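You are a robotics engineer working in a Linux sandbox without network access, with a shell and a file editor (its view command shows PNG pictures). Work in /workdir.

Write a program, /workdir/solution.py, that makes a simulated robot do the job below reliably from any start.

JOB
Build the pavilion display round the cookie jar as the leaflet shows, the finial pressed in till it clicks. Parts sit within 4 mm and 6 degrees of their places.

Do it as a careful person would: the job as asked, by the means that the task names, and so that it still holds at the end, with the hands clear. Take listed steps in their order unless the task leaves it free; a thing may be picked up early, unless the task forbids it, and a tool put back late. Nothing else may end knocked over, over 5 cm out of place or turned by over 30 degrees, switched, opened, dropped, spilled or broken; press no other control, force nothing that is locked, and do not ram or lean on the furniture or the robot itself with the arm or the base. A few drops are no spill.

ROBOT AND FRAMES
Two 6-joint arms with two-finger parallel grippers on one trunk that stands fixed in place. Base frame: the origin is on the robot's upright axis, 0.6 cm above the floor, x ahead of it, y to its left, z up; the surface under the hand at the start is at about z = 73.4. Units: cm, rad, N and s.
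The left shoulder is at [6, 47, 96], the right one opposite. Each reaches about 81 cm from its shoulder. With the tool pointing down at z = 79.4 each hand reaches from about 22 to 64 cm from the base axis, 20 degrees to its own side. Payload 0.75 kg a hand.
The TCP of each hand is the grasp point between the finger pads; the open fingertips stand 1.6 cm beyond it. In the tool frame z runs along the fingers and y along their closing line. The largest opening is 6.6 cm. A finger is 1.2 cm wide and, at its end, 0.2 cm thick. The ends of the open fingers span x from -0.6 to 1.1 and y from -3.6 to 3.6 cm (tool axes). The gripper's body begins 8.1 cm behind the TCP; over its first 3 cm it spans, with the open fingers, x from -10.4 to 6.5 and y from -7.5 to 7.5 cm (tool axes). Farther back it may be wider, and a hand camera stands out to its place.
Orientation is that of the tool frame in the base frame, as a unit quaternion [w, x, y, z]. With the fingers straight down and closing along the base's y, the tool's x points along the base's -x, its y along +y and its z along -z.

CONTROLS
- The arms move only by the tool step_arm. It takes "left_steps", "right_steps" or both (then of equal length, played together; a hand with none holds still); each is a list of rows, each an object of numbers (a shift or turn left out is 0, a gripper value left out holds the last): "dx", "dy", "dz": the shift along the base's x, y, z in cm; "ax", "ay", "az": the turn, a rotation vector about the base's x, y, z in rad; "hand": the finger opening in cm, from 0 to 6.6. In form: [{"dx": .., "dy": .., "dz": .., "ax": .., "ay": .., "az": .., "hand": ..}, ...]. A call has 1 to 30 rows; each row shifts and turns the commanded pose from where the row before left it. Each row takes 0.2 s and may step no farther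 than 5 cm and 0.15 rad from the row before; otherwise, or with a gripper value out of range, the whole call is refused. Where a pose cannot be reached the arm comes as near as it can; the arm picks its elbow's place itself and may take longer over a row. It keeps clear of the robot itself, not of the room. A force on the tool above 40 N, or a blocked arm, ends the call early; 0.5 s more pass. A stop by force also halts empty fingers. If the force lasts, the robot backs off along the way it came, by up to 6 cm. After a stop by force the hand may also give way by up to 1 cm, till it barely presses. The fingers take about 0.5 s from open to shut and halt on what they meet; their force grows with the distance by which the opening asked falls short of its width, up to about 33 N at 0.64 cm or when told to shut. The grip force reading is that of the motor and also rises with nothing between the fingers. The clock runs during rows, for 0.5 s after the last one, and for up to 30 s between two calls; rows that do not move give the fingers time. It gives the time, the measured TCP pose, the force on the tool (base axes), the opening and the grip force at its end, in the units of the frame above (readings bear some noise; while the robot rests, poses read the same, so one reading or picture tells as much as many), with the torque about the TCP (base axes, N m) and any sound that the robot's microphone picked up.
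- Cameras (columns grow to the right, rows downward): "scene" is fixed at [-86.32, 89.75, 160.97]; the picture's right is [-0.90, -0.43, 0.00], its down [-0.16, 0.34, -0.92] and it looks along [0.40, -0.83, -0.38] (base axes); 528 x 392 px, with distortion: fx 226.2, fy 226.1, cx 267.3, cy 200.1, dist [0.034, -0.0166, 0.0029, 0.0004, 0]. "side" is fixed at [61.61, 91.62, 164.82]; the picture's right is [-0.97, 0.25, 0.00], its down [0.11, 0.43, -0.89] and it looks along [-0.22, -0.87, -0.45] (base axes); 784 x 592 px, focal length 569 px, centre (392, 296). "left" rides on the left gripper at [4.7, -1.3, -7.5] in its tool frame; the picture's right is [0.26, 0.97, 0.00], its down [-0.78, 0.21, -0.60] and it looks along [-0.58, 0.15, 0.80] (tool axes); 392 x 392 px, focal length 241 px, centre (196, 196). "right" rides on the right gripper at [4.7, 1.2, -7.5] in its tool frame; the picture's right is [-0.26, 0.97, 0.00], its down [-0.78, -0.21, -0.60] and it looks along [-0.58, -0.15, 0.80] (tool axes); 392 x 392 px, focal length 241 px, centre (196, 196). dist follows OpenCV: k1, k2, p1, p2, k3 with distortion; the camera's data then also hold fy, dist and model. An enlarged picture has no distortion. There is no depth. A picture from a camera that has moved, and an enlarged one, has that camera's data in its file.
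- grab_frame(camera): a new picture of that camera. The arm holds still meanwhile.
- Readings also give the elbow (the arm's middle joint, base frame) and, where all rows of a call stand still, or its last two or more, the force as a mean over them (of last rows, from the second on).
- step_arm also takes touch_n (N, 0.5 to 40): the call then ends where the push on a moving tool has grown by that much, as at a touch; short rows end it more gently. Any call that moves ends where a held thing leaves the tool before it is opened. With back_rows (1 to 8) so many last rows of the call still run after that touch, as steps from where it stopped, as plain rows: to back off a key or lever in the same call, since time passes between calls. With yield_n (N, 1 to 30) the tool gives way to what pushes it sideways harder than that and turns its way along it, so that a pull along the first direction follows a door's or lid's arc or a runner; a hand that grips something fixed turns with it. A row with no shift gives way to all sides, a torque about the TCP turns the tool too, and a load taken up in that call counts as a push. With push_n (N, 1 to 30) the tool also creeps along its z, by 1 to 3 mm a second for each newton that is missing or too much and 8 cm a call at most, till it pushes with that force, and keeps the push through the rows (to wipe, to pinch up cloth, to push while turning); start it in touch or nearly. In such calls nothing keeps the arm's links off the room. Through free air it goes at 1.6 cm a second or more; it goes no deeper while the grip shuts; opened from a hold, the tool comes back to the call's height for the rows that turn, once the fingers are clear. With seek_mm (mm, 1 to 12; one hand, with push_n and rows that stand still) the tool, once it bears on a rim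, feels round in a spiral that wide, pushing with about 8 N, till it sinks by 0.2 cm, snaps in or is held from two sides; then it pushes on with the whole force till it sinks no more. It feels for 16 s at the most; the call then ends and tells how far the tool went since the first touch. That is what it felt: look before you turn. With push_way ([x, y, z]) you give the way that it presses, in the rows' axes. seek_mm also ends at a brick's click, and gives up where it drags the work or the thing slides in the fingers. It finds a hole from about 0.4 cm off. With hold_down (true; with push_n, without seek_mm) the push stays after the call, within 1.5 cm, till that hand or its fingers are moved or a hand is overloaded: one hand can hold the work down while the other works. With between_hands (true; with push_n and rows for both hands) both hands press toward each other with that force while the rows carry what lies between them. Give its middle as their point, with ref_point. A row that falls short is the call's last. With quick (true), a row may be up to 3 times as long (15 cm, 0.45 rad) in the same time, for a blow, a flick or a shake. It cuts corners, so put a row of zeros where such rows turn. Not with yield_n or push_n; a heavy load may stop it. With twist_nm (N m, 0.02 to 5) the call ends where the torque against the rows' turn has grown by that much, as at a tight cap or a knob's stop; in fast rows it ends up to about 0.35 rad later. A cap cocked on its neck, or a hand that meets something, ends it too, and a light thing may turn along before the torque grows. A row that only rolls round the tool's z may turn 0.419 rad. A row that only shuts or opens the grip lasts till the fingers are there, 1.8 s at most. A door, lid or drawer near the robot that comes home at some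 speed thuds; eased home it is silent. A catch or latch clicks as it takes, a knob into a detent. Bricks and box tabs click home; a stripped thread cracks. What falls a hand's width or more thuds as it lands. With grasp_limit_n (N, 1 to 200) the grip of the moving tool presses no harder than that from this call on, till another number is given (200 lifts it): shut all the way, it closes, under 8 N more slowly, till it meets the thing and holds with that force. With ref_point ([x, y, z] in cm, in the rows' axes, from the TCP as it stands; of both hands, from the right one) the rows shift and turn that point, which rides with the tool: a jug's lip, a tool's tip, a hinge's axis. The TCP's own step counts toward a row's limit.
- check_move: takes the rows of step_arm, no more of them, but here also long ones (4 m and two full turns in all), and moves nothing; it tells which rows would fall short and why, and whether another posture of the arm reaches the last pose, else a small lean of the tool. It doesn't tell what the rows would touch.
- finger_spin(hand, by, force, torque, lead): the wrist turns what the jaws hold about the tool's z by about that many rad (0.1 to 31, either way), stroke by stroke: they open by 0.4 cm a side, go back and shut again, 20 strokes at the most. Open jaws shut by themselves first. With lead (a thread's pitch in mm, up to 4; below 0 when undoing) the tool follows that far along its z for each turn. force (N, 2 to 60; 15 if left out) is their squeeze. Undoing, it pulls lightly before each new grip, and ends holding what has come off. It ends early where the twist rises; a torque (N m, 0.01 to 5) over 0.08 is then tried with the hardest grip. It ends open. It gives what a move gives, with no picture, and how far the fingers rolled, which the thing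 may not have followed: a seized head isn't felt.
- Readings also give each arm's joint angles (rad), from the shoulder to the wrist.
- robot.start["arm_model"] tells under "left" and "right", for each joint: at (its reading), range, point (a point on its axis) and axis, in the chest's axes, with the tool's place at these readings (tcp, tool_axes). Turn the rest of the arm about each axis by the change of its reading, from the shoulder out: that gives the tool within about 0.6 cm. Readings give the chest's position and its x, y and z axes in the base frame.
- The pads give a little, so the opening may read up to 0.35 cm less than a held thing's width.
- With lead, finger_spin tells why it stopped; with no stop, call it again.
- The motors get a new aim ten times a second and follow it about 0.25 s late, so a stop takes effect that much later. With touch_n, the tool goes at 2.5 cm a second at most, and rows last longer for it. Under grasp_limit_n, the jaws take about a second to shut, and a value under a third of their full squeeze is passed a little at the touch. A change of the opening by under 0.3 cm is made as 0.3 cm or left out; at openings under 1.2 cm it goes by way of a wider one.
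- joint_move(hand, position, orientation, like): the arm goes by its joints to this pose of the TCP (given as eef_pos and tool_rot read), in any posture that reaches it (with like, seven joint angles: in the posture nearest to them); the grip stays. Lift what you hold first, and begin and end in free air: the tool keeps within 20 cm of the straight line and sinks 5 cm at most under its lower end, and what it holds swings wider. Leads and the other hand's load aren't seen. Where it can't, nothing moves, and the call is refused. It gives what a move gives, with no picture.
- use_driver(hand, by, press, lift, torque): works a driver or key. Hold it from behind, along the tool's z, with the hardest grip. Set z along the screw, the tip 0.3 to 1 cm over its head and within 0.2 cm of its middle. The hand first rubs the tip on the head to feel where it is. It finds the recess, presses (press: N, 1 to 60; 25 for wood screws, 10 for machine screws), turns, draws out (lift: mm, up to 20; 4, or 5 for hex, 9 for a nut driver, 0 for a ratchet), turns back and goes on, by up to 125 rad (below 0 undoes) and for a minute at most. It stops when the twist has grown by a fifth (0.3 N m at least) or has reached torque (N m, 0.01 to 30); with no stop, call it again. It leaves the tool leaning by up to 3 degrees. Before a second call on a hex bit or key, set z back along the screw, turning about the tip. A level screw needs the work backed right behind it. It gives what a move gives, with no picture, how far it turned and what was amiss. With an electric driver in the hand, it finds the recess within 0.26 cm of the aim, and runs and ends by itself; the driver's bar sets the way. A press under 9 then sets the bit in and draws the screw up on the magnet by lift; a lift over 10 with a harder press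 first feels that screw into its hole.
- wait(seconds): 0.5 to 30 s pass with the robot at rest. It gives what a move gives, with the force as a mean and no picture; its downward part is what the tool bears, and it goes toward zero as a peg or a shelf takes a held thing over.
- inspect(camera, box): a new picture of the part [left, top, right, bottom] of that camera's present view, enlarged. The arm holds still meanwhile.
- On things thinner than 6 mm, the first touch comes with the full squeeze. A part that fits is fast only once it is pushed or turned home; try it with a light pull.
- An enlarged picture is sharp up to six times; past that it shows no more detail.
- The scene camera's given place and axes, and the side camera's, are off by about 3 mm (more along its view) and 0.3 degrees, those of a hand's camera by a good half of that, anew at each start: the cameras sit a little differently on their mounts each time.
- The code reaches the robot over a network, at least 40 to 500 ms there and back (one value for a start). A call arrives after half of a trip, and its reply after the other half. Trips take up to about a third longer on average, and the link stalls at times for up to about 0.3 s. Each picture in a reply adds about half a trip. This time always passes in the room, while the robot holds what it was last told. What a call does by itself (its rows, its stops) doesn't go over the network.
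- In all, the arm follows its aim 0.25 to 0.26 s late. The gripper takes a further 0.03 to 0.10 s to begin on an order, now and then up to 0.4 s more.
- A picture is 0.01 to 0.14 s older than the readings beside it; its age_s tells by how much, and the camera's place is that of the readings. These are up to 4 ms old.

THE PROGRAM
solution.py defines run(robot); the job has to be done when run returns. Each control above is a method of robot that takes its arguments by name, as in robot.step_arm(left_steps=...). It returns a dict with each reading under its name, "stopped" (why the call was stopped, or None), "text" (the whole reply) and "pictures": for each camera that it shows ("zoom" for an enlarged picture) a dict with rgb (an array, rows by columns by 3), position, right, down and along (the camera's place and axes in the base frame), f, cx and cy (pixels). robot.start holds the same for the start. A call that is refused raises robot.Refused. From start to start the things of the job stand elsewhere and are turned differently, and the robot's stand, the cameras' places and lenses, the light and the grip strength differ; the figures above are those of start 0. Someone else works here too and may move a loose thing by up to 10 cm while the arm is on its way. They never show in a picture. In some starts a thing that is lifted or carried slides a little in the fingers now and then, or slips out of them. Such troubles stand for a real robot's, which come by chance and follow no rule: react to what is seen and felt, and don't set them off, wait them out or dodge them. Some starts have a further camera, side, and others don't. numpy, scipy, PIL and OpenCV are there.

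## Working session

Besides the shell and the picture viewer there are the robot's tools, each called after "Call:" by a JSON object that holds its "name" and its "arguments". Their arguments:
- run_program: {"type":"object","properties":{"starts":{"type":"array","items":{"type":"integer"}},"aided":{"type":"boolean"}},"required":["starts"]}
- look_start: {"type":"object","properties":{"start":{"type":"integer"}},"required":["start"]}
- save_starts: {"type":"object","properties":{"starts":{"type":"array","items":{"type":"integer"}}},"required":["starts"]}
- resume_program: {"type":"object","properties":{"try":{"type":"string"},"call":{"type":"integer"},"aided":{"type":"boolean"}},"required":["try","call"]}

Start 0 reads:
time_s: 0.0
left_eef_pos: [28.44, 5.92, 107.77]
left_tool_rot: [-0.004, 0.001, 1.0, 0.007]
left_contact_force: [0.6, 0.3, 0.4]
left_ft_torque: [0.0, 0.01, 0.01]
left_width: 6.6
left_grip_force: 0.1
left_joint angles: [1.072, 0.431, 0.0, 0.904, 0.0, 1.822, 1.07]
left_elbow: [14.61, 31.2, 120.8]
right_eef_pos: [39.84, -39.53, 102.01]
right_tool_rot: [-0.006, -0.002, 1.0, -0.002]
right_contact_force: [0.8, 0.2, 0.3]
right_ft_torque: [0.04, -0.01, -0.01]
right_width: 6.6
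right_grip_force: 0.2
right_joint angles: [0.218, -0.026, 0.0, 1.735, 0.0, 1.445, 0.213]
right_elbow: [11.09, -45.89, 126.1]
chest position: [0.02, 0.01, 96.01]
chest axes: [[1.0, 0.0, 0.0], [0.0, 1.0, 0.0], [0.0, 0.0, 1.0]]
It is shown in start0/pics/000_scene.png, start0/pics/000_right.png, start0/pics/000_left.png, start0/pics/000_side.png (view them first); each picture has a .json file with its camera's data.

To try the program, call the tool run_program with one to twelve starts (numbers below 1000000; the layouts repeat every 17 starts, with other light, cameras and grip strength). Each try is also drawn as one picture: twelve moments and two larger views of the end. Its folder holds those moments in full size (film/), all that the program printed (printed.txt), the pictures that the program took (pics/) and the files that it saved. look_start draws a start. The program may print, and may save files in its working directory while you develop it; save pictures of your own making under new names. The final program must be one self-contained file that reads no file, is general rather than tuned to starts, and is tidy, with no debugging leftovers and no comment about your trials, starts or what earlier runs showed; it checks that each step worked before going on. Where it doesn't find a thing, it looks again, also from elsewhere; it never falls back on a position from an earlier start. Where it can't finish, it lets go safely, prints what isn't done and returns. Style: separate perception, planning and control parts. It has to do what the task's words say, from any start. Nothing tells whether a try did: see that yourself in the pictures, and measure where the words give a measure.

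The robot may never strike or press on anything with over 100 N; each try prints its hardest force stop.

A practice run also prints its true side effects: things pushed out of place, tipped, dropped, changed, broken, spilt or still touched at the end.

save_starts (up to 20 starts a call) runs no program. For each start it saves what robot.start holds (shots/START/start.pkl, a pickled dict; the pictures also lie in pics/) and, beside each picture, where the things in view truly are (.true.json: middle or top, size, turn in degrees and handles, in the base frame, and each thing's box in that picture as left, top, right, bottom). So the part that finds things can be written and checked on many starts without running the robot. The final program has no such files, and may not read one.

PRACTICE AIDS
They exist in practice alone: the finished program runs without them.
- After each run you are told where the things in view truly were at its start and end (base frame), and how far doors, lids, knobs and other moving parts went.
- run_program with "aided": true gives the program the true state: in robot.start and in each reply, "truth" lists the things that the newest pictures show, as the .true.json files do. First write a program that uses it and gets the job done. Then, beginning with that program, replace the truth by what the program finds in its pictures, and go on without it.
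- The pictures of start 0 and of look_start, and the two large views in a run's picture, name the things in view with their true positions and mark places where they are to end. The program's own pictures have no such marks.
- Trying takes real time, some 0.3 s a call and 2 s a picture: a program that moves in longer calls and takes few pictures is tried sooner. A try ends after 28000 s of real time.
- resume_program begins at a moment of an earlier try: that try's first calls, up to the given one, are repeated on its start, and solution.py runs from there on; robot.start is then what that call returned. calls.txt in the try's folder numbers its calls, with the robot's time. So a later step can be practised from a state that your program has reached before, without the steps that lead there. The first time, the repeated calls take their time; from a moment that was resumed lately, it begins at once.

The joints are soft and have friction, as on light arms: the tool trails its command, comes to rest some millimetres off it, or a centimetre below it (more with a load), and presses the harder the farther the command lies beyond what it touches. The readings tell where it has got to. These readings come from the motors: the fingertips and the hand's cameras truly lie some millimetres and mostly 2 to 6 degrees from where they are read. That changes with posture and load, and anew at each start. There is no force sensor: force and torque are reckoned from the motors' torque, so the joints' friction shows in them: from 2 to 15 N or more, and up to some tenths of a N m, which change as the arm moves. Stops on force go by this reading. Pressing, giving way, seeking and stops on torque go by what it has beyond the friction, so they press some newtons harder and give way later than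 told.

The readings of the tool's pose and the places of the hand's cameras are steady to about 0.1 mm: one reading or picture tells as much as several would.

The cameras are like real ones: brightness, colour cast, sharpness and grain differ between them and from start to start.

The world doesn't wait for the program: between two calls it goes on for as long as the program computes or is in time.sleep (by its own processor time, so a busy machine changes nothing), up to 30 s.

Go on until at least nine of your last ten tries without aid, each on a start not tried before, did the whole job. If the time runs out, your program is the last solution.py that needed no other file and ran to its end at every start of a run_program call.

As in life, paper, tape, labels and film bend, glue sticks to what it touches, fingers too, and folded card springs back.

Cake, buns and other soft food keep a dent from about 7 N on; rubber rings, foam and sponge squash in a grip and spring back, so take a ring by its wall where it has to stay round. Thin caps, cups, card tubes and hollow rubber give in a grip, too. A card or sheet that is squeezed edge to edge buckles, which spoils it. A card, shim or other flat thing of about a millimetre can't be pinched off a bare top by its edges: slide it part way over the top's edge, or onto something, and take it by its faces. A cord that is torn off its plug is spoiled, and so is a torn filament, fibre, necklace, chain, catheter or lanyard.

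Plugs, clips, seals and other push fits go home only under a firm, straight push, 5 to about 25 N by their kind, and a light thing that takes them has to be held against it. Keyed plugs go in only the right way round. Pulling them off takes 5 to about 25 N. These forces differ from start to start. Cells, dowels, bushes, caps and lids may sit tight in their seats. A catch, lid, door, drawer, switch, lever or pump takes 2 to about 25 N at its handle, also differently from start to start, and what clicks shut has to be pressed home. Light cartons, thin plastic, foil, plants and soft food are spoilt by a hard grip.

```bash
cd /workdir; ls -laR . | head -50; cat start0/pics/*.json; nproc; python3 -c "import cv2, scipy, numpy; print(cv2.__version__, scipy.__version__, numpy.__version__)"
```

```text
.:
total 16
drwxr-xr-x  4 agent agent 4096 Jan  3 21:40 .
drwxr-xr-x 22 root  root  4096 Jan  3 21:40 ..
drwxr-xr-x  2 agent agent 4096 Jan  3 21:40 pics
drwxr-xr-x  3 agent agent 4096 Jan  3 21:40 start0

./pics:
total 8
drwxr-xr-x 2 agent agent 4096 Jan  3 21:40 .
drwxr-xr-x 4 agent agent 4096 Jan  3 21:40 ..

./start0:
total 12
drwxr-xr-x 3 agent agent 4096 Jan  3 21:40 .
drwxr-xr-x 4 agent agent 4096 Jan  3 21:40 ..
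drwxr-xr-x 2 agent agent 4096 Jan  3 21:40 pics

./start0/pics:
total 1484
drwxr-xr-x 2 agent agent   4096 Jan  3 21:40 .
drwxr-xr-x 3 agent agent   4096 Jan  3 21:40 ..
-rw-r--r-- 1 agent agent    192 Jan  1  1970 000_left.json
-rw-r--r-- 1 agent agent 212979 Jan  1  1970 000_left.png
-rw-r--r-- 1 agent agent    198 Jan  1  1970 000_right.json
-rw-r--r-- 1 agent agent 223334 Jan  1  1970 000_right.png
-rw-r--r-- 1 agent agent    275 Jan  1  1970 000_scene.json
-rw-r--r-- 1 agent agent 317175 Jan  1  1970 000_scene.png
-rw-r--r-- 1 agent agent    196 Jan  1  1970 000_side.json
-rw-r--r-- 1 agent agent 736615 Jan  1  1970 000_side.png
{"position": [23.85, 4.58, 115.24], "right": [-0.2542, 0.9671, 0.0158], "down": [0.78, 0.1952, 0.5945], "along": [0.5717, 0.1635, -0.804], "f": 241.0, "cx": 196.0, "cy": 196.0, "age_s": 0.128}{"position": [35.23, -38.23, 109.62], "right": [0.2533, 0.9674, -0.0056], "down": [0.7833, -0.2017, 0.588], "along": [0.5677, -0.1534, -0.8089], "f": 241.0, "cx": 196.0, "cy": 196.0, "age_s": 0.113}{"position": [-86.32, 89.75, 160.97], "right": [-0.9025, -0.4308, 0.0], "down": [-0.1639, 0.3434, -0.9248], "along": [0.3984, -0.8346, -0.3806], "f": 226.2, "cx": 267.3, "cy": 200.1, "fy": 226.1, "dist": [0.034, -0.0166, 0.0029, 0.0004, 0], "model": "radial", "age_s": 0.115}{"position": [61.61, 91.62, 164.82], "right": [-0.9686, 0.2485, 0.0], "down": [0.1112, 0.4335, -0.8943], "along": [-0.2222, -0.8662, -0.4475], "f": 569.0, "cx": 392.0, "cy": 296.0, "age_s": 0.103}2
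4.12.0 1.16.1 2.3.5
```

View /workdir/start0/pics/000_scene.png

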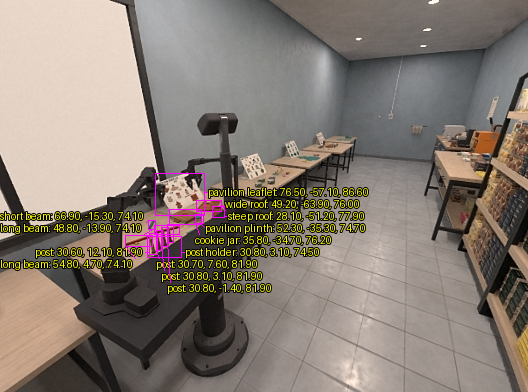

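View /workdir/start0/pics/000_right.png

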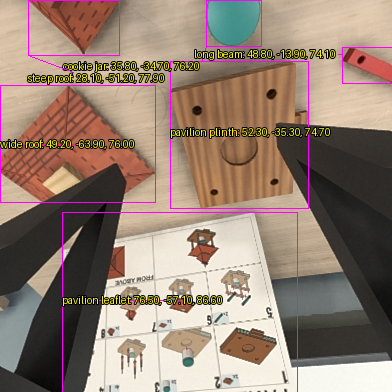

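View /workdir/start0/pics/000_left.png

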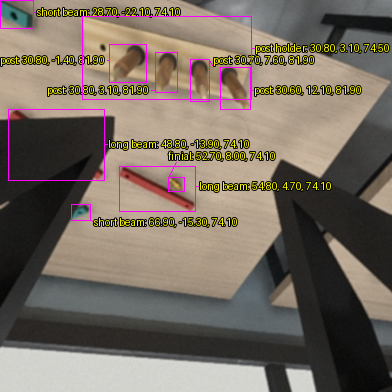

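View /workdir/start0/pics/000_side.png

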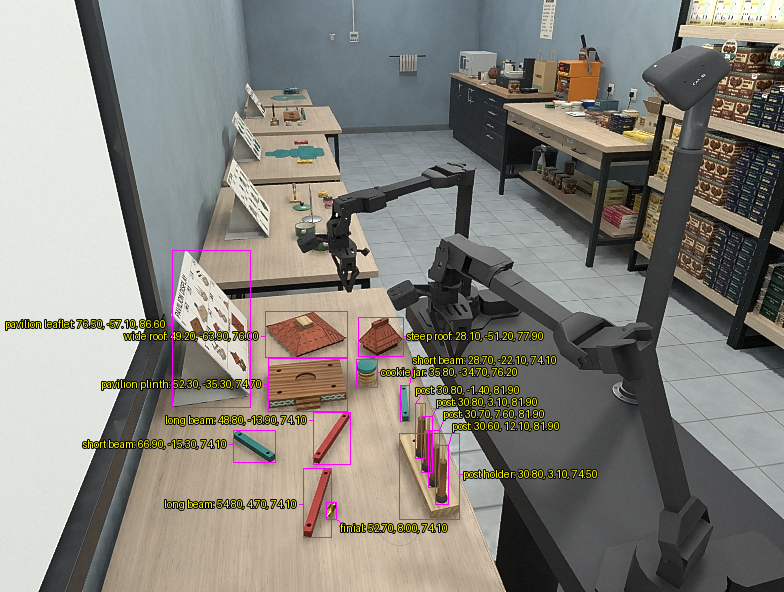

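Call:
{"name": "save_starts", "arguments": {"starts": [0,1,2,3,4,5,6,7,8,9,10,11,12,13,14,15,16]}}

```text
shots/0: start.pkl, pics/000_scene.true.json, pics/000_right.true.json, pics/000_left.true.json, pics/000_side.true.json
shots/1: start.pkl, pics/000_scene.true.json, pics/000_right.true.json, pics/000_left.true.json, pics/000_side.true.json
shots/2: start.pkl, pics/000_scene.true.json, pics/000_right.true.json, pics/000_left.true.json, pics/000_side.true.json
shots/3: start.pkl, pics/000_scene.true.json, pics/000_right.true.json, pics/000_left.true.json, pics/000_side.true.json
shots/4: start.pkl, pics/000_scene.true.json, pics/000_right.true.json, pics/000_left.true.json, pics/000_side.true.json
shots/5: start.pkl, pics/000_scene.true.json, pics/000_right.true.json, pics/000_left.true.json, pics/000_side.true.json
shots/6: start.pkl, pics/000_scene.true.json, pics/000_right.true.json, pics/000_left.true.json, pics/000_side.true.json
shots/7: start.pkl, pics/000_scene.true.json, pics/000_right.true.json, pics/000_left.true.json, pics/000_side.true.json
shots/8: start.pkl, pics/000_scene.true.json, pics/000_right.true.json, pics/000_left.true.json, pics/000_side.true.json
shots/9: start.pkl, pics/000_scene.true.json, pics/000_right.true.json, pics/000_left.true.json, pics/000_side.true.json
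shots/10: start.pkl, pics/000_scene.true.json, pics/000_right.true.json, pics/000_left.true.json, pics/000_side.true.json
shots/11: start.pkl, pics/000_scene.true.json, pics/000_right.true.json, pics/000_left.true.json, pics/000_side.true.json
shots/12: start.pkl, pics/000_scene.true.json, pics/000_right.true.json, pics/000_left.true.json, pics/000_side.true.json
shots/13: start.pkl, pics/000_scene.true.json, pics/000_right.true.json, pics/000_left.true.json, pics/000_side.true.json
shots/14: start.pkl, pics/000_scene.true.json, pics/000_right.true.json, pics/000_left.true.json, pics/000_side.true.json
shots/15: start.pkl, pics/000_scene.true.json, pics/000_right.true.json, pics/000_left.true.json, pics/000_side.true.json
shots/16: start.pkl, pics/000_scene.true.json, pics/000_right.true.json, pics/000_left.true.json, pics/000_side.true.json
```

Call:
{"name": "look_start", "arguments": {"start": 1}}

```text
time_s: 0.0
left_eef_pos: [27.77, 8.43, 106.86]
left_tool_rot: [-0.003, 0.0, 1.0, 0.005]
left_contact_force: [-1.1, -0.4, -0.8]
left_ft_torque: [0.0, 0.04, -0.02]
left_width: 6.59
left_grip_force: 0.1
left_joint angles: [1.056, 0.311, 0.0, 1.124, 0.002, 1.721, 1.056]
left_elbow: [13.28, 34.09, 122.8]
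right_eef_pos: [37.58, -18.34, 99.33]
right_tool_rot: [-0.004, 0.0, 1.0, -0.005]
right_contact_force: [-0.6, 0.6, 0.6]
right_ft_torque: [0.02, 0.05, 0.02]
right_width: 6.59
right_grip_force: 0.1
right_joint angles: [0.737, 0.251, 0.0, 1.463, 0.0, 1.442, 0.737]
right_elbow: [15.8, -38.12, 123.59]
chest position: [-0.0, 0.01, 95.98]
chest axes: [[1.0, 0.0, 0.0], [0.0, 1.0, 0.0], [0.0, 0.0, 1.0]]
pictures: runs/002_start1/pics/000_scene.png, runs/002_start1/pics/000_right.png, runs/002_start1/pics/000_left.png, runs/002_start1/pics/000_side.png
```

```bash
cd /workdir; ls -R shots/0; cat shots/0/pics/000_side.true.json; echo; python3 -c "
import pickle
d=pickle.load(open('shots/0/start.pkl','rb'))
for k,v in d.items():
    if k!='pictures': print(k, v)
for k,v in d['pictures'].items(): print(k,{a:(b if a!='rgb' else b.shape) for a,b in v.items()})
"
```

```text
shots/0:
pics
start.pkl

shots/0/pics:
000_left.json
000_left.png
000_left.true.json
000_right.json
000_right.png
000_right.true.json
000_scene.json
000_scene.png
000_scene.true.json
000_side.json
000_side.png
000_side.true.json
{"time_s": 0.0, "things": [{"name": "pavilion plinth", "centre": [52.3, -35.3, 74.7], "size": [20.0, 18.4, 2.8], "yaw": 176.0, "tilt": 0, "foot_top_z": [73.3, 76.1], "box": [268, 358, 347, 411]}, {"name": "post", "centre": [30.6, 12.1, 81.9], "size": [2.6, 2.6, 15.5], "yaw": -89.0, "tilt": 0, "foot_top_z": [74.1, 89.6], "box": [435, 445, 448, 504]}, {"name": "post", "centre": [30.7, 7.6, 81.9], "size": [2.6, 2.6, 15.5], "yaw": -89.0, "tilt": 0, "foot_top_z": [74.1, 89.6], "box": [428, 430, 439, 487]}, {"name": "post", "centre": [30.8, 3.1, 81.9], "size": [2.6, 2.6, 15.5], "yaw": -89.0, "tilt": 0, "foot_top_z": [74.1, 89.6], "box": [421, 416, 432, 472]}, {"name": "post", "centre": [30.8, -1.4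, 81.9], "size": [2.6, 2.6, 15.5], "yaw": -89.0, "tilt": 0, "foot_top_z": [74.1, 89.6], "box": [415, 403, 425, 458]}, {"name": "cookie jar", "centre": [35.8, -34.7, 76.2], "size": [5.5, 5.5, 5.7], "yaw": -91.0, "tilt": 0, "foot_top_z": [73.3, 79.0], "box": [356, 359, 377, 387]}, {"name": "long beam", "centre": [48.8, -13.9, 74.1], "size": [17.0, 1.6, 1.6], "yaw": -125.0, "tilt": 0, "foot_top_z": [73.3, 74.9], "box": [313, 412, 350, 464]}, {"name": "long beam", "centre": [54.8, 4.7, 74.1], "size": [17.0, 1.6, 1.6], "yaw": 68.0, "tilt": 0, "foot_top_z": [73.3, 74.9], "box": [303, 468, 331, 537]}, {"name": "short beam", "centre": [28.7, -22.1, 74.1], "size": [13.0, 1.6, 1.6], "yaw": -103.0, "tilt": 0, "foot_top_z": [73.3, 74.9], "box": [400, 385, 409, 421]}, {"name": "short beam", "centre": [66.9, -15.3, 74.1], "size": [13.0, 1.6, 1.6], "yaw": 127.0, "tilt": 0, "foot_top_z": [73.3, 74.9], "box": [233, 430, 275, 462]}, {"name": "wide roof", "centre": [49.2, -63.9, 76.0], "size": [21.2, 17.2, 5.4], "yaw": 111.0, "tilt": 0, "foot_top_z": [73.3, 78.7], "box": [265, 311, 347, 357]}, {"name": "steep roof", "centre": [28.1, -51.2, 77.9], "size": [10.4, 8.4, 9.1], "yaw": -152.0, "tilt": 0, "foot_top_z": [73.3, 82.4], "box": [358, 317, 403, 356]}, {"name": "finial", "centre": [52.7, 8.0, 74.1], "size": [1.6, 1.6, 4.4], "yaw": -125.0, "tilt": 90, "foot_top_z": [73.3, 75.0], "box": [326, 502, 336, 519]}, {"name": "post holder", "centre": [30.8, 3.1, 74.5], "size": [23.0, 6.0, 2.4], "yaw": -89.0, "tilt": 0, "foot_top_z": [73.3, 75.7], "box": [399, 433, 459, 519]}, {"name": "pavilion leaflet", "centre": [76.5, -57.1, 86.6], "size": [42.0, 19.3, 26.5], "yaw": -91.0, "tilt": 0, "foot_top_z": [73.3, 99.9], "box": [172, 250, 250, 407]}]}
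stopped None
text time_s: 0.0
left_eef_pos: [28.44, 5.92, 107.77]
left_tool_rot: [-0.004, 0.001, 1.0, 0.007]
left_contact_force: [0.6, 0.3, 0.4]
left_ft_torque: [0.0, 0.01, 0.01]
left_width: 6.6
left_grip_force: 0.1
left_joint angles: [1.072, 0.431, 0.0, 0.904, 0.0, 1.822, 1.07]
left_elbow: [14.61, 31.2, 120.8]
right_eef_pos: [39.84, -39.53, 102.01]
right_tool_rot: [-0.006, -0.002, 1.0, -0.002]
right_contact_force: [0.8, 0.2, 0.3]
right_ft_torque: [0.04, -0.01, -0.01]
right_width: 6.6
right_grip_force: 0.2
right_joint angles: [0.218, -0.026, 0.0, 1.735, 0.0, 1.445, 0.213]
right_elbow: [11.09, -45.89, 126.1]
chest position: [0.02, 0.01, 96.01]
chest axes: [[1.0, 0.0, 0.0], [0.0, 1.0, 0.0], [0.0, 0.0, 1.0]]
time_s 0.0
left_eef_pos [28.44, 5.92, 107.77]
left_tool_rot [-0.004, 0.001, 1.0, 0.007]
left_contact_force [0.6, 0.3, 0.4]
left_ft_torque [0.0, 0.01, 0.01]
left_width 6.6
left_grip_force 0.1
left_joint angles [1.072, 0.431, 0.0, 0.904, 0.0, 1.822, 1.07]
left_elbow [14.61, 31.2, 120.8]
right_eef_pos [39.84, -39.53, 102.01]
right_tool_rot [-0.006, -0.002, 1.0, -0.002]
right_contact_force [0.8, 0.2, 0.3]
right_ft_torque [0.04, -0.01, -0.01]
right_width 6.6
right_grip_force 0.2
right_joint angles [0.218, -0.026, 0.0, 1.735, 0.0, 1.445, 0.213]
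right_elbow [11.09, -45.89, 126.1]
chest position [0.02, 0.01, 96.01]
chest axes [[1.0, 0.0, 0.0], [0.0, 1.0, 0.0], [0.0, 0.0, 1.0]]
arm_model {'left': {'at': [1.07111, 0.43145, 0.0, 0.9046, 0.0, 1.82177, 1.06901], 'range': [[-3.05433, 3.05433], [-1.81514, 1.22173], [0.0, 0.0], [0.03491, 3.10669], [-3.05433, 3.05433], [-1.8326, 2.19911], [-3.05433, 3.05433]], 'point': [[6.0, 47.0, -4.81], [6.0, 47.0, 0.0], [6.0, 47.0, 0.0], [14.6, 31.24, 24.76], [23.92, 14.17, 29.41], [28.58, 5.63, 31.74], [28.5, 5.78, 21.27]], 'axis': [[0.0, 0.0, -1.0], [0.8777, 0.4792, 0.0], [0.0, 0.0, 0.0], [0.8777, 0.4792, 0.0], [-0.466, 0.8536, -0.2326], [0.8777, 0.4792, 0.0001], [0.0077, -0.0143, 0.9999]], 'slides': [False, False, False, False, False, False, False], 'tcp': [28.44, 5.92, 11.77], 'tool_axes': [[-1.0, 0.0011, 0.0069], [0.0012, 0.9999, 0.0142], [-0.0069, 0.0143, -0.9999]]}, 'right': {'at': [0.21747, -0.02531, 0.0, 1.73503, -0.00017, 1.44531, 0.21345], 'range': [[-3.05433, 3.05433], [-1.81514, 1.22173], [0.0, 0.0], [0.03491, 3.10669], [-3.05433, 3.05433], [-1.8326, 2.19911], [-3.05433, 3.05433]], 'point': [[6.0, -47.0, -4.8], [6.0, -47.0, 0.0], [6.0, -47.0, 0.0], [11.07, -45.88, 30.14], [30.41, -41.61, 27.37], [40.08, -39.47, 25.99], [39.95, -39.5, 15.52]], 'axis': [[0.0, 0.0, 1.0], [-0.2157, 0.9765, 0.0], [0.0, 0.0, 0.0], [-0.2157, 0.9765, 0.0], [0.9671, 0.2136, -0.1384], [-0.2157, 0.9765, -0.0002], [-0.013, -0.0031, -0.9999]], 'slides': [False, False, False, False, False, False, False], 'tcp': [39.83, -39.53, 6.02], 'tool_axes': [[-0.9999, -0.0031, 0.0122], [-0.0031, 1.0, -0.0031], [-0.0122, -0.0031, -0.9999]]}}
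scene {'position': array([-86.32,  89.75, 160.97]), 'right': array([-0.9025, -0.4308,  0.    ]), 'down': array([-0.1639,  0.3434, -0.9248]), 'along': array([ 0.3984, -0.8346, -0.3806]), 'f': 226.2, 'cx': 267.3, 'cy': 200.1, 'fy': 226.1, 'dist': array([ 0.034 , -0.0166,  0.0029,  0.0004,  0.    ]), 'model': 'radial', 'age_s': 0.115, 'rgb': (392, 528, 3)}
right {'position': array([ 35.23, -38.23, 109.62]), 'right': array([ 0.2533,  0.9674, -0.0056]), 'down': array([ 0.7833, -0.2017,  0.588 ]), 'along': array([ 0.5677, -0.1534, -0.8089]), 'f': 241.0, 'cx': 196.0, 'cy': 196.0, 'age_s': 0.113, 'rgb': (392, 392, 3)}
left {'position': array([ 23.85,   4.58, 115.24]), 'right': array([-0.2542,  0.9671,  0.0158]), 'down': array([0.78  , 0.1952, 0.5945]), 'along': array([ 0.5717,  0.1635, -0.804 ]), 'f': 241.0, 'cx': 196.0, 'cy': 196.0, 'age_s': 0.128, 'rgb': (392, 392, 3)}
side {'position': array([ 61.61,  91.62, 164.82]), 'right': array([-0.9686,  0.2485,  0.    ]), 'down': array([ 0.1112,  0.4335, -0.8943]), 'along': array([-0.2222, -0.8662, -0.4475]), 'f': 569.0, 'cx': 392.0, 'cy': 296.0, 'age_s': 0.103, 'rgb': (592, 784, 3)}
```

View /workdir/runs/002_start1/pics/000_side.png

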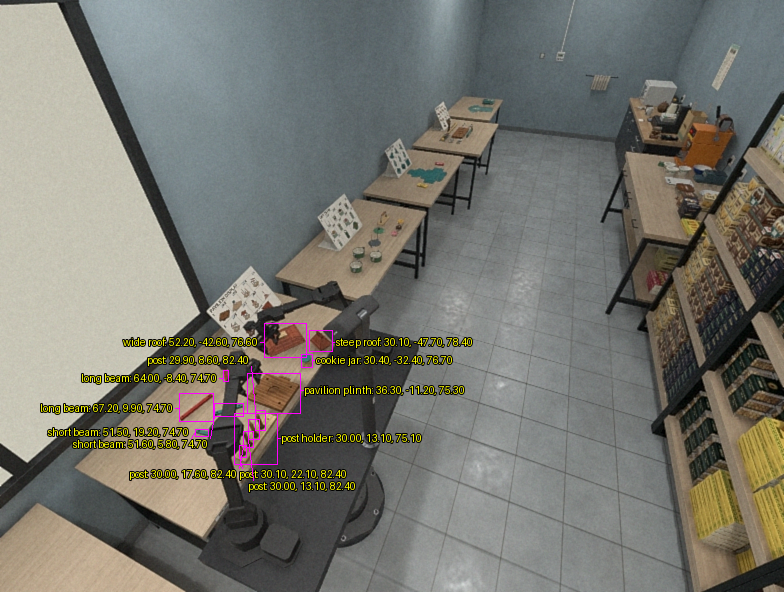

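View /workdir/runs/002_start1/pics/000_right.png

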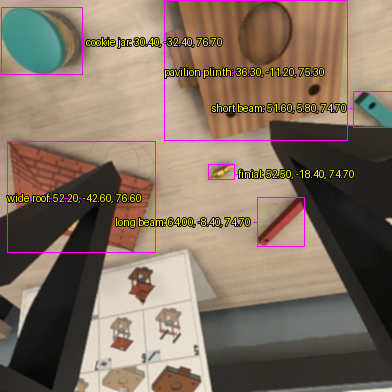

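```bash
cd /workdir; mkdir -p dev; cat > dev/layouts.py <<'E'
import json,glob,pickle,numpy as np,cv2
def things(s):
    seen={}
    for f in glob.glob(f'shots/{s}/pics/*.true.json'):
        for t in json.load(open(f))['things']:
            seen[(t['name'],tuple(t['centre']))]=t
    return sorted(seen.values(),key=lambda t:t['name'])
if __name__=='__main__':
  ims=[]
  for s in range(17):
    d=pickle.load(open(f'shots/{s}/start.pkl','rb'))
    print('==',s,'L',d['left_eef_pos'],'R',d['right_eef_pos'],'chest',d['chest position'],d['arm_model']['left']['point'][1],{k:(v['position'].tolist(),v['f']) for k,v in d['pictures'].items() if k in('side','scene')})
    im=np.full((400,520,3),255,np.uint8)
    P=lambda x,y:(int(260-y*3),int(380-x*3.0))
    out=[]
    for t in things(s):
        if t['name']!='post': out.append(f"{t['name'].replace('pavilion ','')} {t['centre'][0]},{t['centre'][1]} y{t['yaw']:.0f}")
        if t['name']=='pavilion plinth': out.append(f"z{t['foot_top_z'][0]}")
        a=np.radians(t['yaw']);sx,sy=t['size'][:2]
        c=[(t['centre'][0]+np.cos(a)*u*sx/2-np.sin(a)*v*sy/2,t['centre'][1]+np.sin(a)*u*sx/2+np.cos(a)*v*sy/2) for u,v in((1,1),(1,-1),(-1,-1),(-1,1))]
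        cv2.polylines(im,[np.array([P(*p) for p in c])],True,(0,0,200),1)
        cv2.putText(im,t['name'].split()[-1][:3] if t['name']!='post' else '',P(*t['centre'][:2]),0,0.35,(0,0,0))
    for sy in(47,-47):
        cv2.circle(im,P(6,sy),4,(200,0,0),-1);cv2.circle(im,P(6,sy),int(60*3),(200,0,0),1)
    cv2.putText(im,str(s),(5,20),0,0.7,(0,0,0))
    print('  ','; '.join(out))
    ims.append(im[90:])
  ims+= [ims[0]*0]*3
  cv2.imwrite('pics/layouts.png',np.vstack([np.hstack(ims[i*4:i*4+4]) for i in range(5)]))
  sz={}
  for s in range(17):
    for t in things(s): sz.setdefault(t['name'],set()).add((tuple(t['size']),t['tilt']))
  print(sz)
E
python3 dev/layouts.py
```

```text
== 0 L [28.44, 5.92, 107.77] R [39.84, -39.53, 102.01] chest [0.02, 0.01, 96.01] [6.0, 47.0, 0.0] {'scene': ([-86.32, 89.75, 160.97], 226.2), 'side': ([61.61, 91.62, 164.82], 569.0)}
   cookie jar 35.8,-34.7 y-91; finial 52.7,8.0 y-125; long beam 48.8,-13.9 y-125; long beam 54.8,4.7 y68; leaflet 76.5,-57.1 y-91; plinth 52.3,-35.3 y176; z73.3; post holder 30.8,3.1 y-89; short beam 28.7,-22.1 y-103; short beam 66.9,-15.3 y127; steep roof 28.1,-51.2 y-152; wide roof 49.2,-63.9 y111
== 1 L [27.77, 8.43, 106.86] R [37.58, -18.34, 99.33] chest [-0.0, 0.01, 95.98] [6.0, 47.0, 0.0] {'scene': ([66.62, 38.11, 233.27], 198.6), 'side': ([-57.04, 72.98, 233.27], 371.4)}
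   cookie jar 30.4,-32.4 y-59; finial 52.5,-18.4 y107; long beam 64.0,-8.4 y-45; long beam 67.2,9.9 y74; plinth 36.3,-11.2 y-1; z73.9; post holder 30.0,13.1 y-91; short beam 51.6,5.8 y-138; short beam 51.5,19.2 y7; steep roof 30.1,-47.7 y153; wide roof 52.2,-42.6 y54
== 2 L [34.96, 5.4, 96.36] R [36.2, -21.03, 103.9] chest [-0.0, 0.0, 96.0] [6.0, 47.0, 0.0] {'scene': ([-152.27, -581.2, 219.79], 244.5), 'side': ([16.93, 51.53, 231.57], 306.3)}
   cookie jar 46.2,-35.4 y-149; finial 34.5,-28.2 y166; long beam 49.3,-4.8 y107; long beam 45.0,16.4 y141; plinth 65.4,-13.4 y103; z74.5; post holder 32.6,13.7 y-85; short beam 67.9,11.8 y-153; short beam 34.8,-12.8 y45; steep roof 47.5,-20.6 y82; wide roof 47.1,-53.4 y-171
== 3 L [32.76, 13.4, 100.26] R [33.41, -11.72, 98.8] chest [-0.02, -0.01, 96.01] [6.0, 47.0, 0.0] {'scene': ([-72.94, 223.01, 205.67], 496.4), 'side': ([59.84, 76.19, 158.87], 400.5)}
   cookie jar 50.5,-24.2 y38; finial 31.4,-11.5 y-71; long beam 36.4,-8.9 y83; long beam 60.3,11.8 y-29; plinth 50.3,-6.2 y-91; z74.4; post holder 38.3,19.5 y-95; short beam 67.9,-11.4 y-65; short beam 59.4,26.5 y-108; steep roof 35.0,-39.2 y-115; wide roof 55.8,-50.2 y-47
== 4 L [28.64, 4.71, 104.59] R [32.17, -35.55, 106.13] chest [-0.0, 0.01, 96.01] [6.0, 47.0, 0.0] {'scene': ([-197.86, 183.93, 225.44], 390.0), 'side': ([-25.37, 145.13, 211.94], 670.4)}
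   cookie jar 39.3,-23.2 y-134; finial 27.1,-32.4 y-62; long beam 52.8,8.5 y-29; long beam 63.7,-17.0 y106; plinth 50.0,-39.9 y-6; z73.6; post holder 31.0,3.5 y-105; short beam 50.4,-15.1 y87; short beam 39.5,12.0 y-94; steep roof 28.7,-46.2 y-83; wide roof 39.0,-68.2 y86
== 5 L [26.29, 12.38, 107.6] R [32.71, -13.43, 101.95] chest [-0.01, 0.01, 96.0] [6.0, 47.0, 0.0] {'scene': ([38.46, 81.22, 193.3], 237.0), 'side': ([-92.18, 109.08, 217.73], 305.0)}
   cookie jar 59.6,-27.5 y-161; finial 30.1,-15.9 y137; long beam 51.4,14.9 y92; long beam 70.5,-12.8 y60; plinth 45.4,-19.9 y77; z74.8; post holder 38.6,14.7 y-100; short beam 58.9,4.3 y98; short beam 66.1,20.0 y73; steep roof 28.6,-48.0 y179; wide roof 46.3,-45.5 y83
== 6 L [37.52, 30.21, 103.04] R [34.85, -6.16, 99.68] chest [0.01, 0.0, 96.0] [6.0, 47.0, 0.0] {'scene': ([-188.68, 79.96, 207.13], 267.6), 'side': ([-31.09, -630.09, 226.05], 565.1)}
   cookie jar 52.8,-23.0 y50; finial 37.5,20.3 y-98; long beam 58.0,13.6 y-169; long beam 31.5,37.9 y-3; plinth 39.5,-7.7 y3; z73.3; post holder 29.6,20.8 y-84; short beam 44.1,25.8 y-52; short beam 59.7,7.9 y-4; steep roof 42.0,-38.2 y82; wide roof 62.1,-38.4 y101
== 7 L [32.08, 33.32, 103.81] R [39.24, -61.2, 94.94] chest [-0.01, -0.0, 96.0] [6.0, 47.0, 0.0] {'scene': ([-29.05, 116.37, 196.37], 364.3), 'side': ([-70.5, -639.34, 196.37], 606.9)}
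   cookie jar 37.9,-45.5 y88; finial 41.4,32.8 y-55; long beam 38.9,26.2 y93; long beam 45.6,22.5 y-81; plinth 46.1,-2.7 y-178; z74.4; post holder 30.6,20.8 y-68; short beam 62.7,9.9 y65; short beam 65.1,25.9 y38; steep roof 44.3,-26.1 y162; wide roof 55.0,-46.9 y105
== 8 L [37.5, 18.55, 99.7] R [33.63, -11.05, 103.6] chest [0.01, 0.01, 95.99] [6.0, 47.0, 0.0] {'scene': ([-129.55, 62.74, 209.71], 221.0), 'side': ([-149.08, 131.08, 233.64], 541.0)}
   cookie jar 36.0,-24.7 y65; finial 61.8,9.7 y160; long beam 49.1,5.1 y-175; long beam 45.0,17.9 y-104; plinth 51.6,-10.4 y83; z73.1; post holder 31.0,22.1 y-85; short beam 40.9,37.0 y44; short beam 68.1,17.4 y27; steep roof 37.8,-36.1 y98; wide roof 54.6,-37.9 y-74
== 9 L [30.94, 17.21, 108.51] R [28.22, -6.63, 103.85] chest [0.01, 0.03, 96.0] [6.0, 47.0, 0.0] {'scene': ([-137.37, -637.59, 156.79], 530.1), 'side': ([43.97, 106.3, 169.08], 543.9)}
   cookie jar 39.2,-40.5 y-137; finial 39.9,20.1 y-62; long beam 34.3,31.0 y-1; long beam 52.6,14.2 y107; plinth 55.8,-15.6 y85; z73.6; post holder 30.6,7.4 y-90; short beam 44.5,4.5 y72; short beam 68.9,15.9 y-71; steep roof 39.3,-26.3 y-80; wide roof 55.1,-45.0 y95
== 10 L [27.99, 7.33, 105.12] R [35.72, -21.76, 106.06] chest [0.0, -0.02, 95.98] [6.0, 47.0, 0.0] {'scene': ([-128.23, 113.54, 185.9], 287.1), 'side': ([-203.26, -664.23, 195.08], 813.3)}
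   cookie jar 61.5,-29.3 y-35; finial 43.4,14.9 y165; long beam 36.5,-11.5 y-10; long beam 51.0,5.8 y-106; plinth 39.1,-27.3 y-164; z73.9; post holder 33.6,4.8 y-80; short beam 58.5,3.2 y93; short beam 63.4,-13.2 y110; steep roof 30.4,-51.7 y24; wide roof 50.0,-56.8 y71
== 11 L [35.02, 5.44, 103.0] R [33.18, -25.49, 107.52] chest [0.01, -0.0, 95.99] [6.0, 47.0, 0.0] {'scene': ([-117.88, 200.7, 223.02], 445.5), 'side': ([-206.55, -622.38, 199.37], 676.8)}
   cookie jar 30.2,-43.4 y-53; finial 54.6,12.9 y-159; long beam 68.0,-31.4 y22; long beam 45.5,8.3 y-92; plinth 40.9,-27.7 y179; z73.6; post holder 31.4,-4.0 y-92; short beam 26.9,-25.5 y83; short beam 60.1,-13.2 y141; steep roof 26.4,-67.9 y-135; wide roof 49.1,-64.8 y96
== 12 L [27.74, 8.31, 105.56] R [32.04, -15.12, 100.97] chest [-0.0, 0.01, 96.01] [6.0, 47.0, 0.0] {'scene': ([-148.67, -660.26, 208.42], 469.6), 'side': ([-171.7, 154.3, 208.42], 494.5)}
   cookie jar 36.9,-29.3 y-33; finial 59.4,-16.8 y110; long beam 55.6,11.7 y67; long beam 55.1,27.7 y-159; plinth 39.4,-12.2 y2; z74.4; post holder 38.6,13.6 y-94; short beam 70.7,16.4 y148; short beam 58.7,-7.3 y137; steep roof 35.9,-49.4 y18; wide roof 53.8,-39.0 y85
== 13 L [34.83, 6.07, 96.52] R [41.1, -37.45, 100.86] chest [-0.0, 0.01, 96.01] [6.0, 47.0, 0.0] {'scene': ([-67.88, 100.09, 150.17], 272.9), 'side': ([57.68, 49.04, 204.95], 303.8)}
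   cookie jar 52.3,-35.4 y-141; long beam 49.6,-20.8 y-83; long beam 61.2,-3.6 y-103; leaflet 70.5,-49.4 y-91; plinth 35.4,-21.1 y83; z74.7; post holder 36.0,5.2 y-77; short beam 45.8,21.8 y-27; short beam 51.4,5.7 y-95; steep roof 26.5,-59.1 y162; wide roof 44.4,-56.3 y-99
== 14 L [30.06, 18.68, 108.64] R [26.52, -11.77, 107.01] chest [0.01, 0.02, 96.0] [6.0, 47.0, 0.0] {'scene': ([-191.27, 10.43, 226.52], 205.7), 'side': ([-79.12, 102.06, 210.0], 514.7)}
   cookie jar 55.9,-19.1 y123; finial 35.1,-15.9 y-26; long beam 37.0,-0.5 y103; long beam 47.8,33.4 y114; plinth 54.1,-0.3 y-102; z74.7; post holder 30.8,20.7 y-76; short beam 46.0,20.6 y102; short beam 71.3,21.7 y-120; steep roof 45.1,-32.4 y-19; wide roof 67.4,-33.5 y-78
== 15 L [28.74, 4.18, 108.26] R [34.22, -29.91, 103.24] chest [0.01, -0.0, 96.0] [6.0, 47.0, 0.0] {'scene': ([-129.02, 92.03, 234.63], 288.5), 'side': ([22.69, 137.8, 225.97], 550.3)}
   cookie jar 60.4,-34.9 y-120; finial 33.3,-12.5 y-178; long beam 50.8,21.5 y-2; long beam 47.3,8.6 y-38; plinth 41.3,-31.9 y174; z73.8; post holder 32.3,2.1 y-102; short beam 32.0,27.2 y-127; short beam 69.6,-21.5 y161; steep roof 36.8,-50.4 y-169; wide roof 54.2,-57.8 y-86
== 16 L [35.62, 21.93, 99.67] R [32.81, -13.32, 104.44] chest [-0.01, -0.0, 96.0] [6.0, 47.0, 0.0] {'scene': ([-139.12, 94.29, 200.11], 322.0), 'side': ([-59.24, -642.76, 200.11], 677.2)}
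   cookie jar 61.6,-14.0 y-99; finial 38.6,16.4 y-87; long beam 59.2,13.1 y166; long beam 44.9,30.9 y135; plinth 44.0,-13.3 y4; z74.7; post holder 34.5,17.0 y-82; short beam 56.2,29.2 y-57; short beam 54.5,3.9 y23; steep roof 40.7,-39.4 y-103; wide roof 60.1,-40.9 y108
{'cookie jar': {((5.5, 5.5, 5.7), 0)}, 'finial': {((1.6, 1.6, 4.4), 90)}, 'long beam': {((17.0, 1.6, 1.6), 0)}, 'pavilion leaflet': {((42.0, 19.3, 26.5), 0)}, 'pavilion plinth': {((20.0, 18.4, 2.8), 0)}, 'post': {((2.6, 2.6, 15.5), 0)}, 'post holder': {((23.0, 6.0, 2.4), 0)}, 'short beam': {((13.0, 1.6, 1.6), 0)}, 'steep roof': {((10.4, 8.4, 9.1), 0)}, 'wide roof': {((21.2, 17.2, 5.4), 0)}}
```

View /workdir/pics/layouts.png

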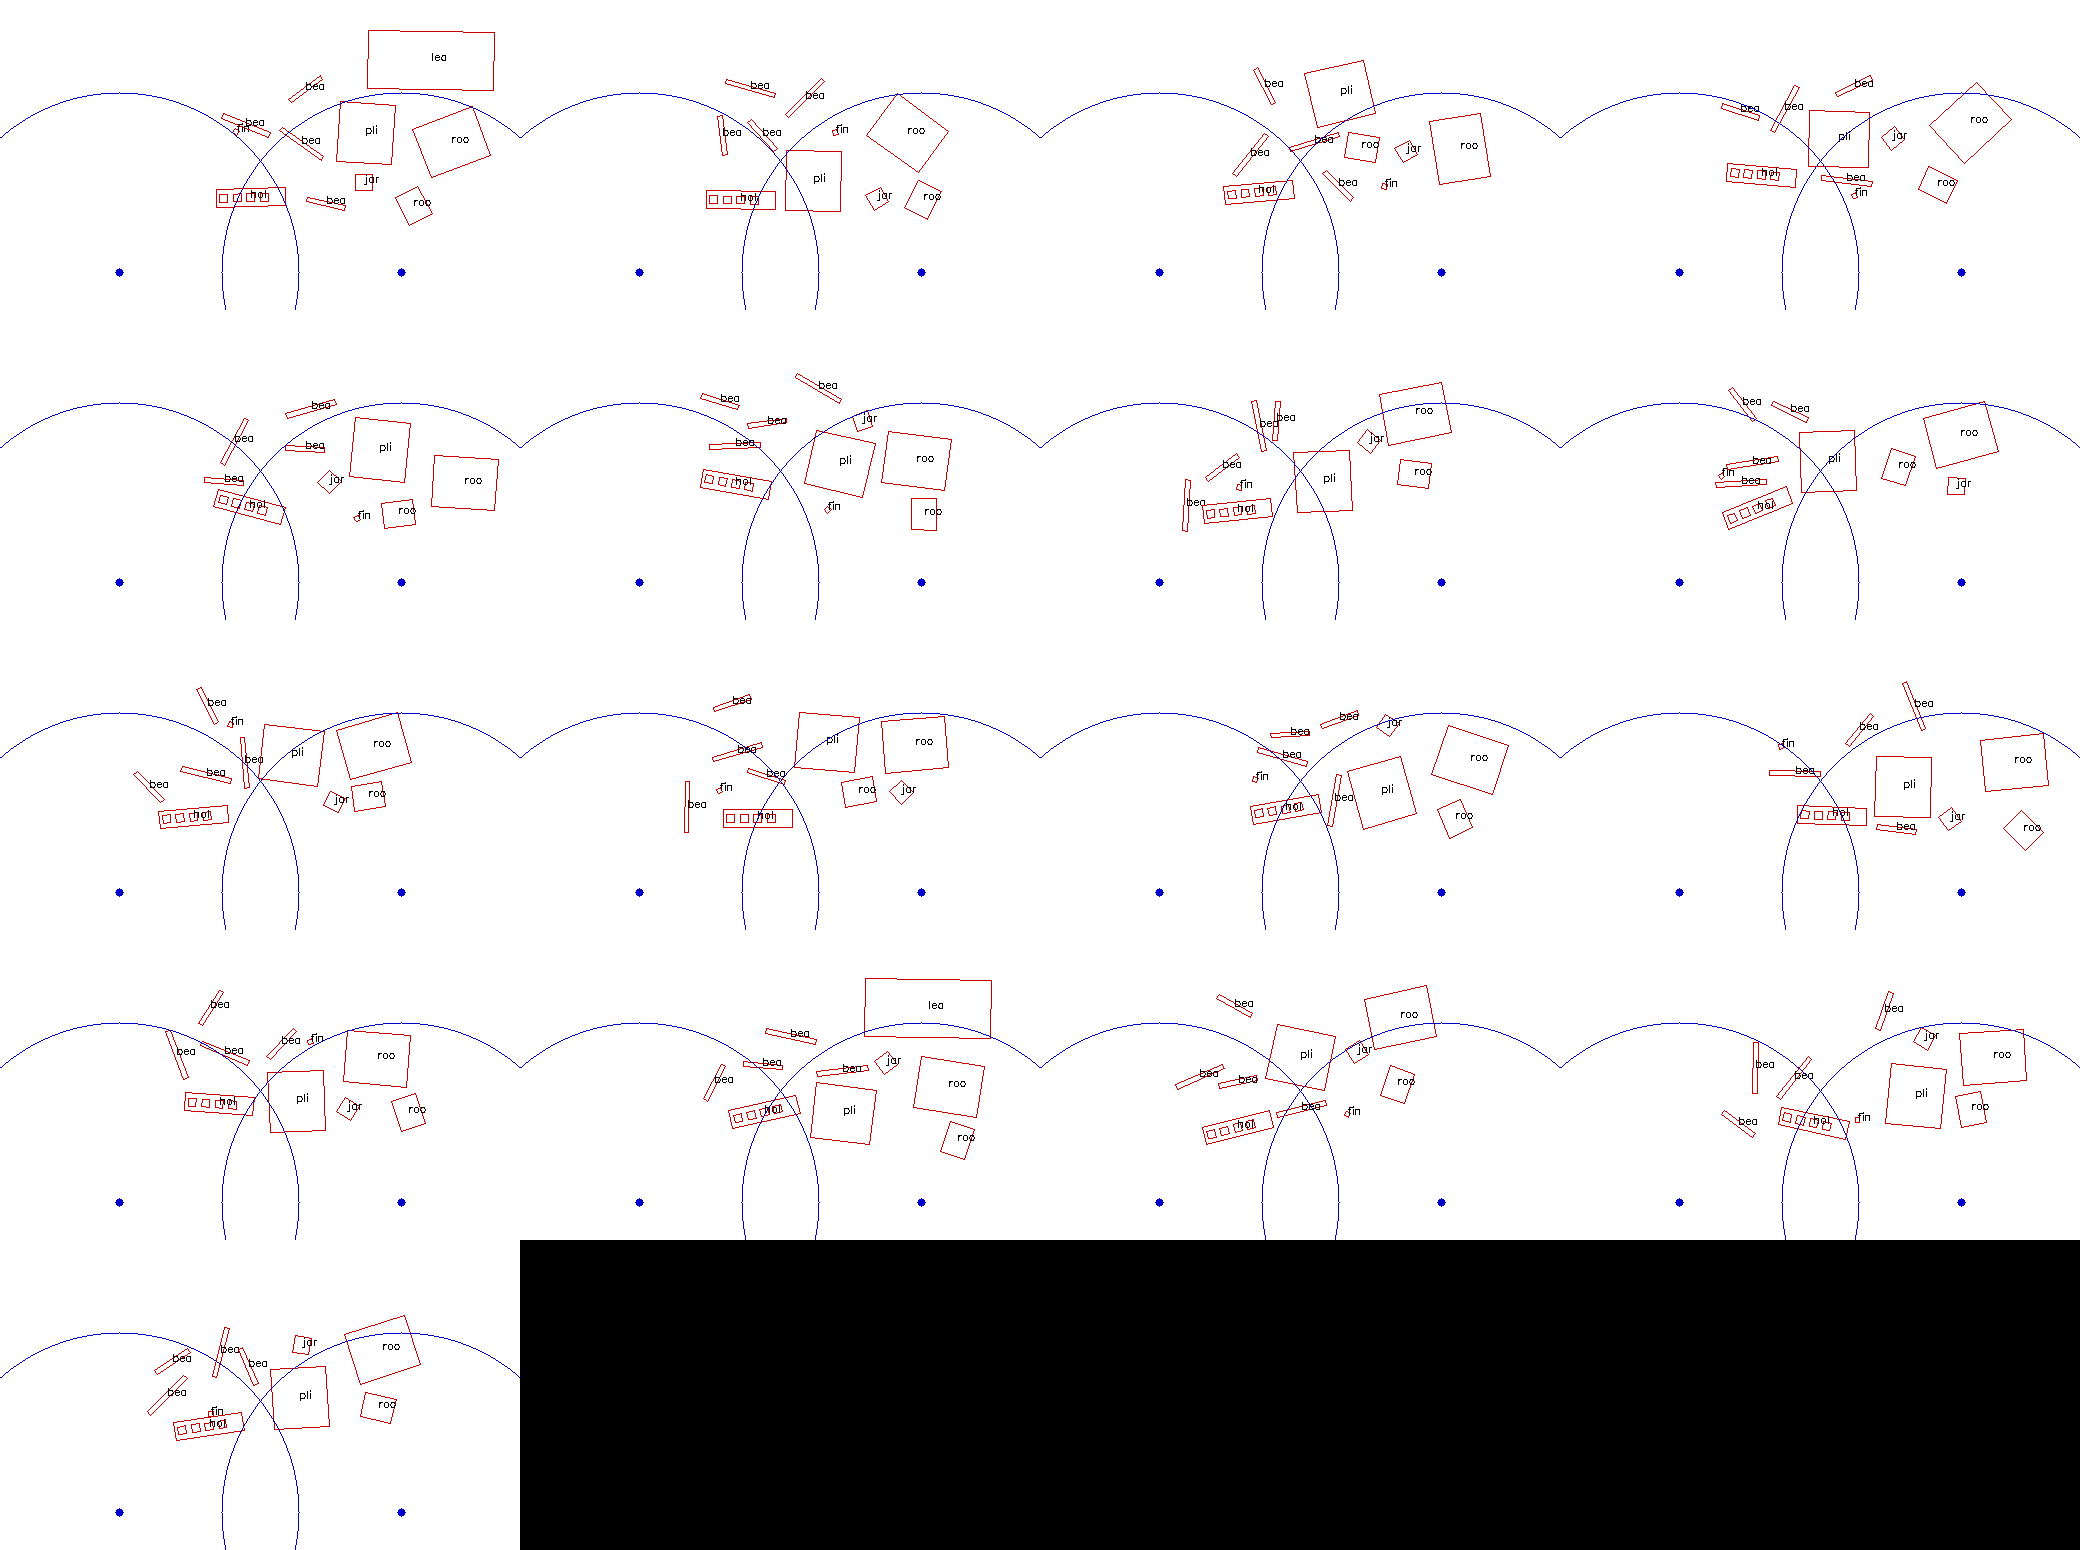

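```bash
cd /workdir; cat > solution.py <<'E'
import numpy as np
from scipy.spatial.transform import Rotation as Rot
def q2R(q): return Rot.from_quat([q[1],q[2],q[3],q[0]]).as_matrix()
def run(robot):
    r=robot.inspect(camera='right',box=[80,190,300,392])
    print({k:(v if k!='rgb' else v.shape) for k,v in r['pictures']['zoom'].items()})
    print(r['text'])
    for b in ([260,300,410,420],[225,400,365,540],[380,380,480,530],[305,480,355,530],[350,310,410,390]):
        r=robot.inspect(camera='side',box=b)
        print({k:(v if k!='rgb' else v.shape) for k,v in r['pictures']['zoom'].items()})
    r=robot.step_arm(right_steps=[dict(dx=1,dy=-2,dz=0,ay=-0.06)]*8)
    print(r['text'], r.keys(), r['pictures'].keys())
    r=robot.inspect(camera='right',box=[60,60,330,330])
    r=robot.step_arm(right_steps=[dict(dx=1,dy=0,dz=0,ay=-0.06)]*6)
    print(r['text'])
    r=robot.inspect(camera='right',box=[40,0,200,160])
    r=robot.inspect(camera='right',box=[190,0,350,160])
    r=robot.inspect(camera='right',box=[110,100,290,280])
    r=robot.check_move(right_steps=[dict(dx=40,dy=0,dz=0)])
    print(r)
E
```

```text
(no output)
```

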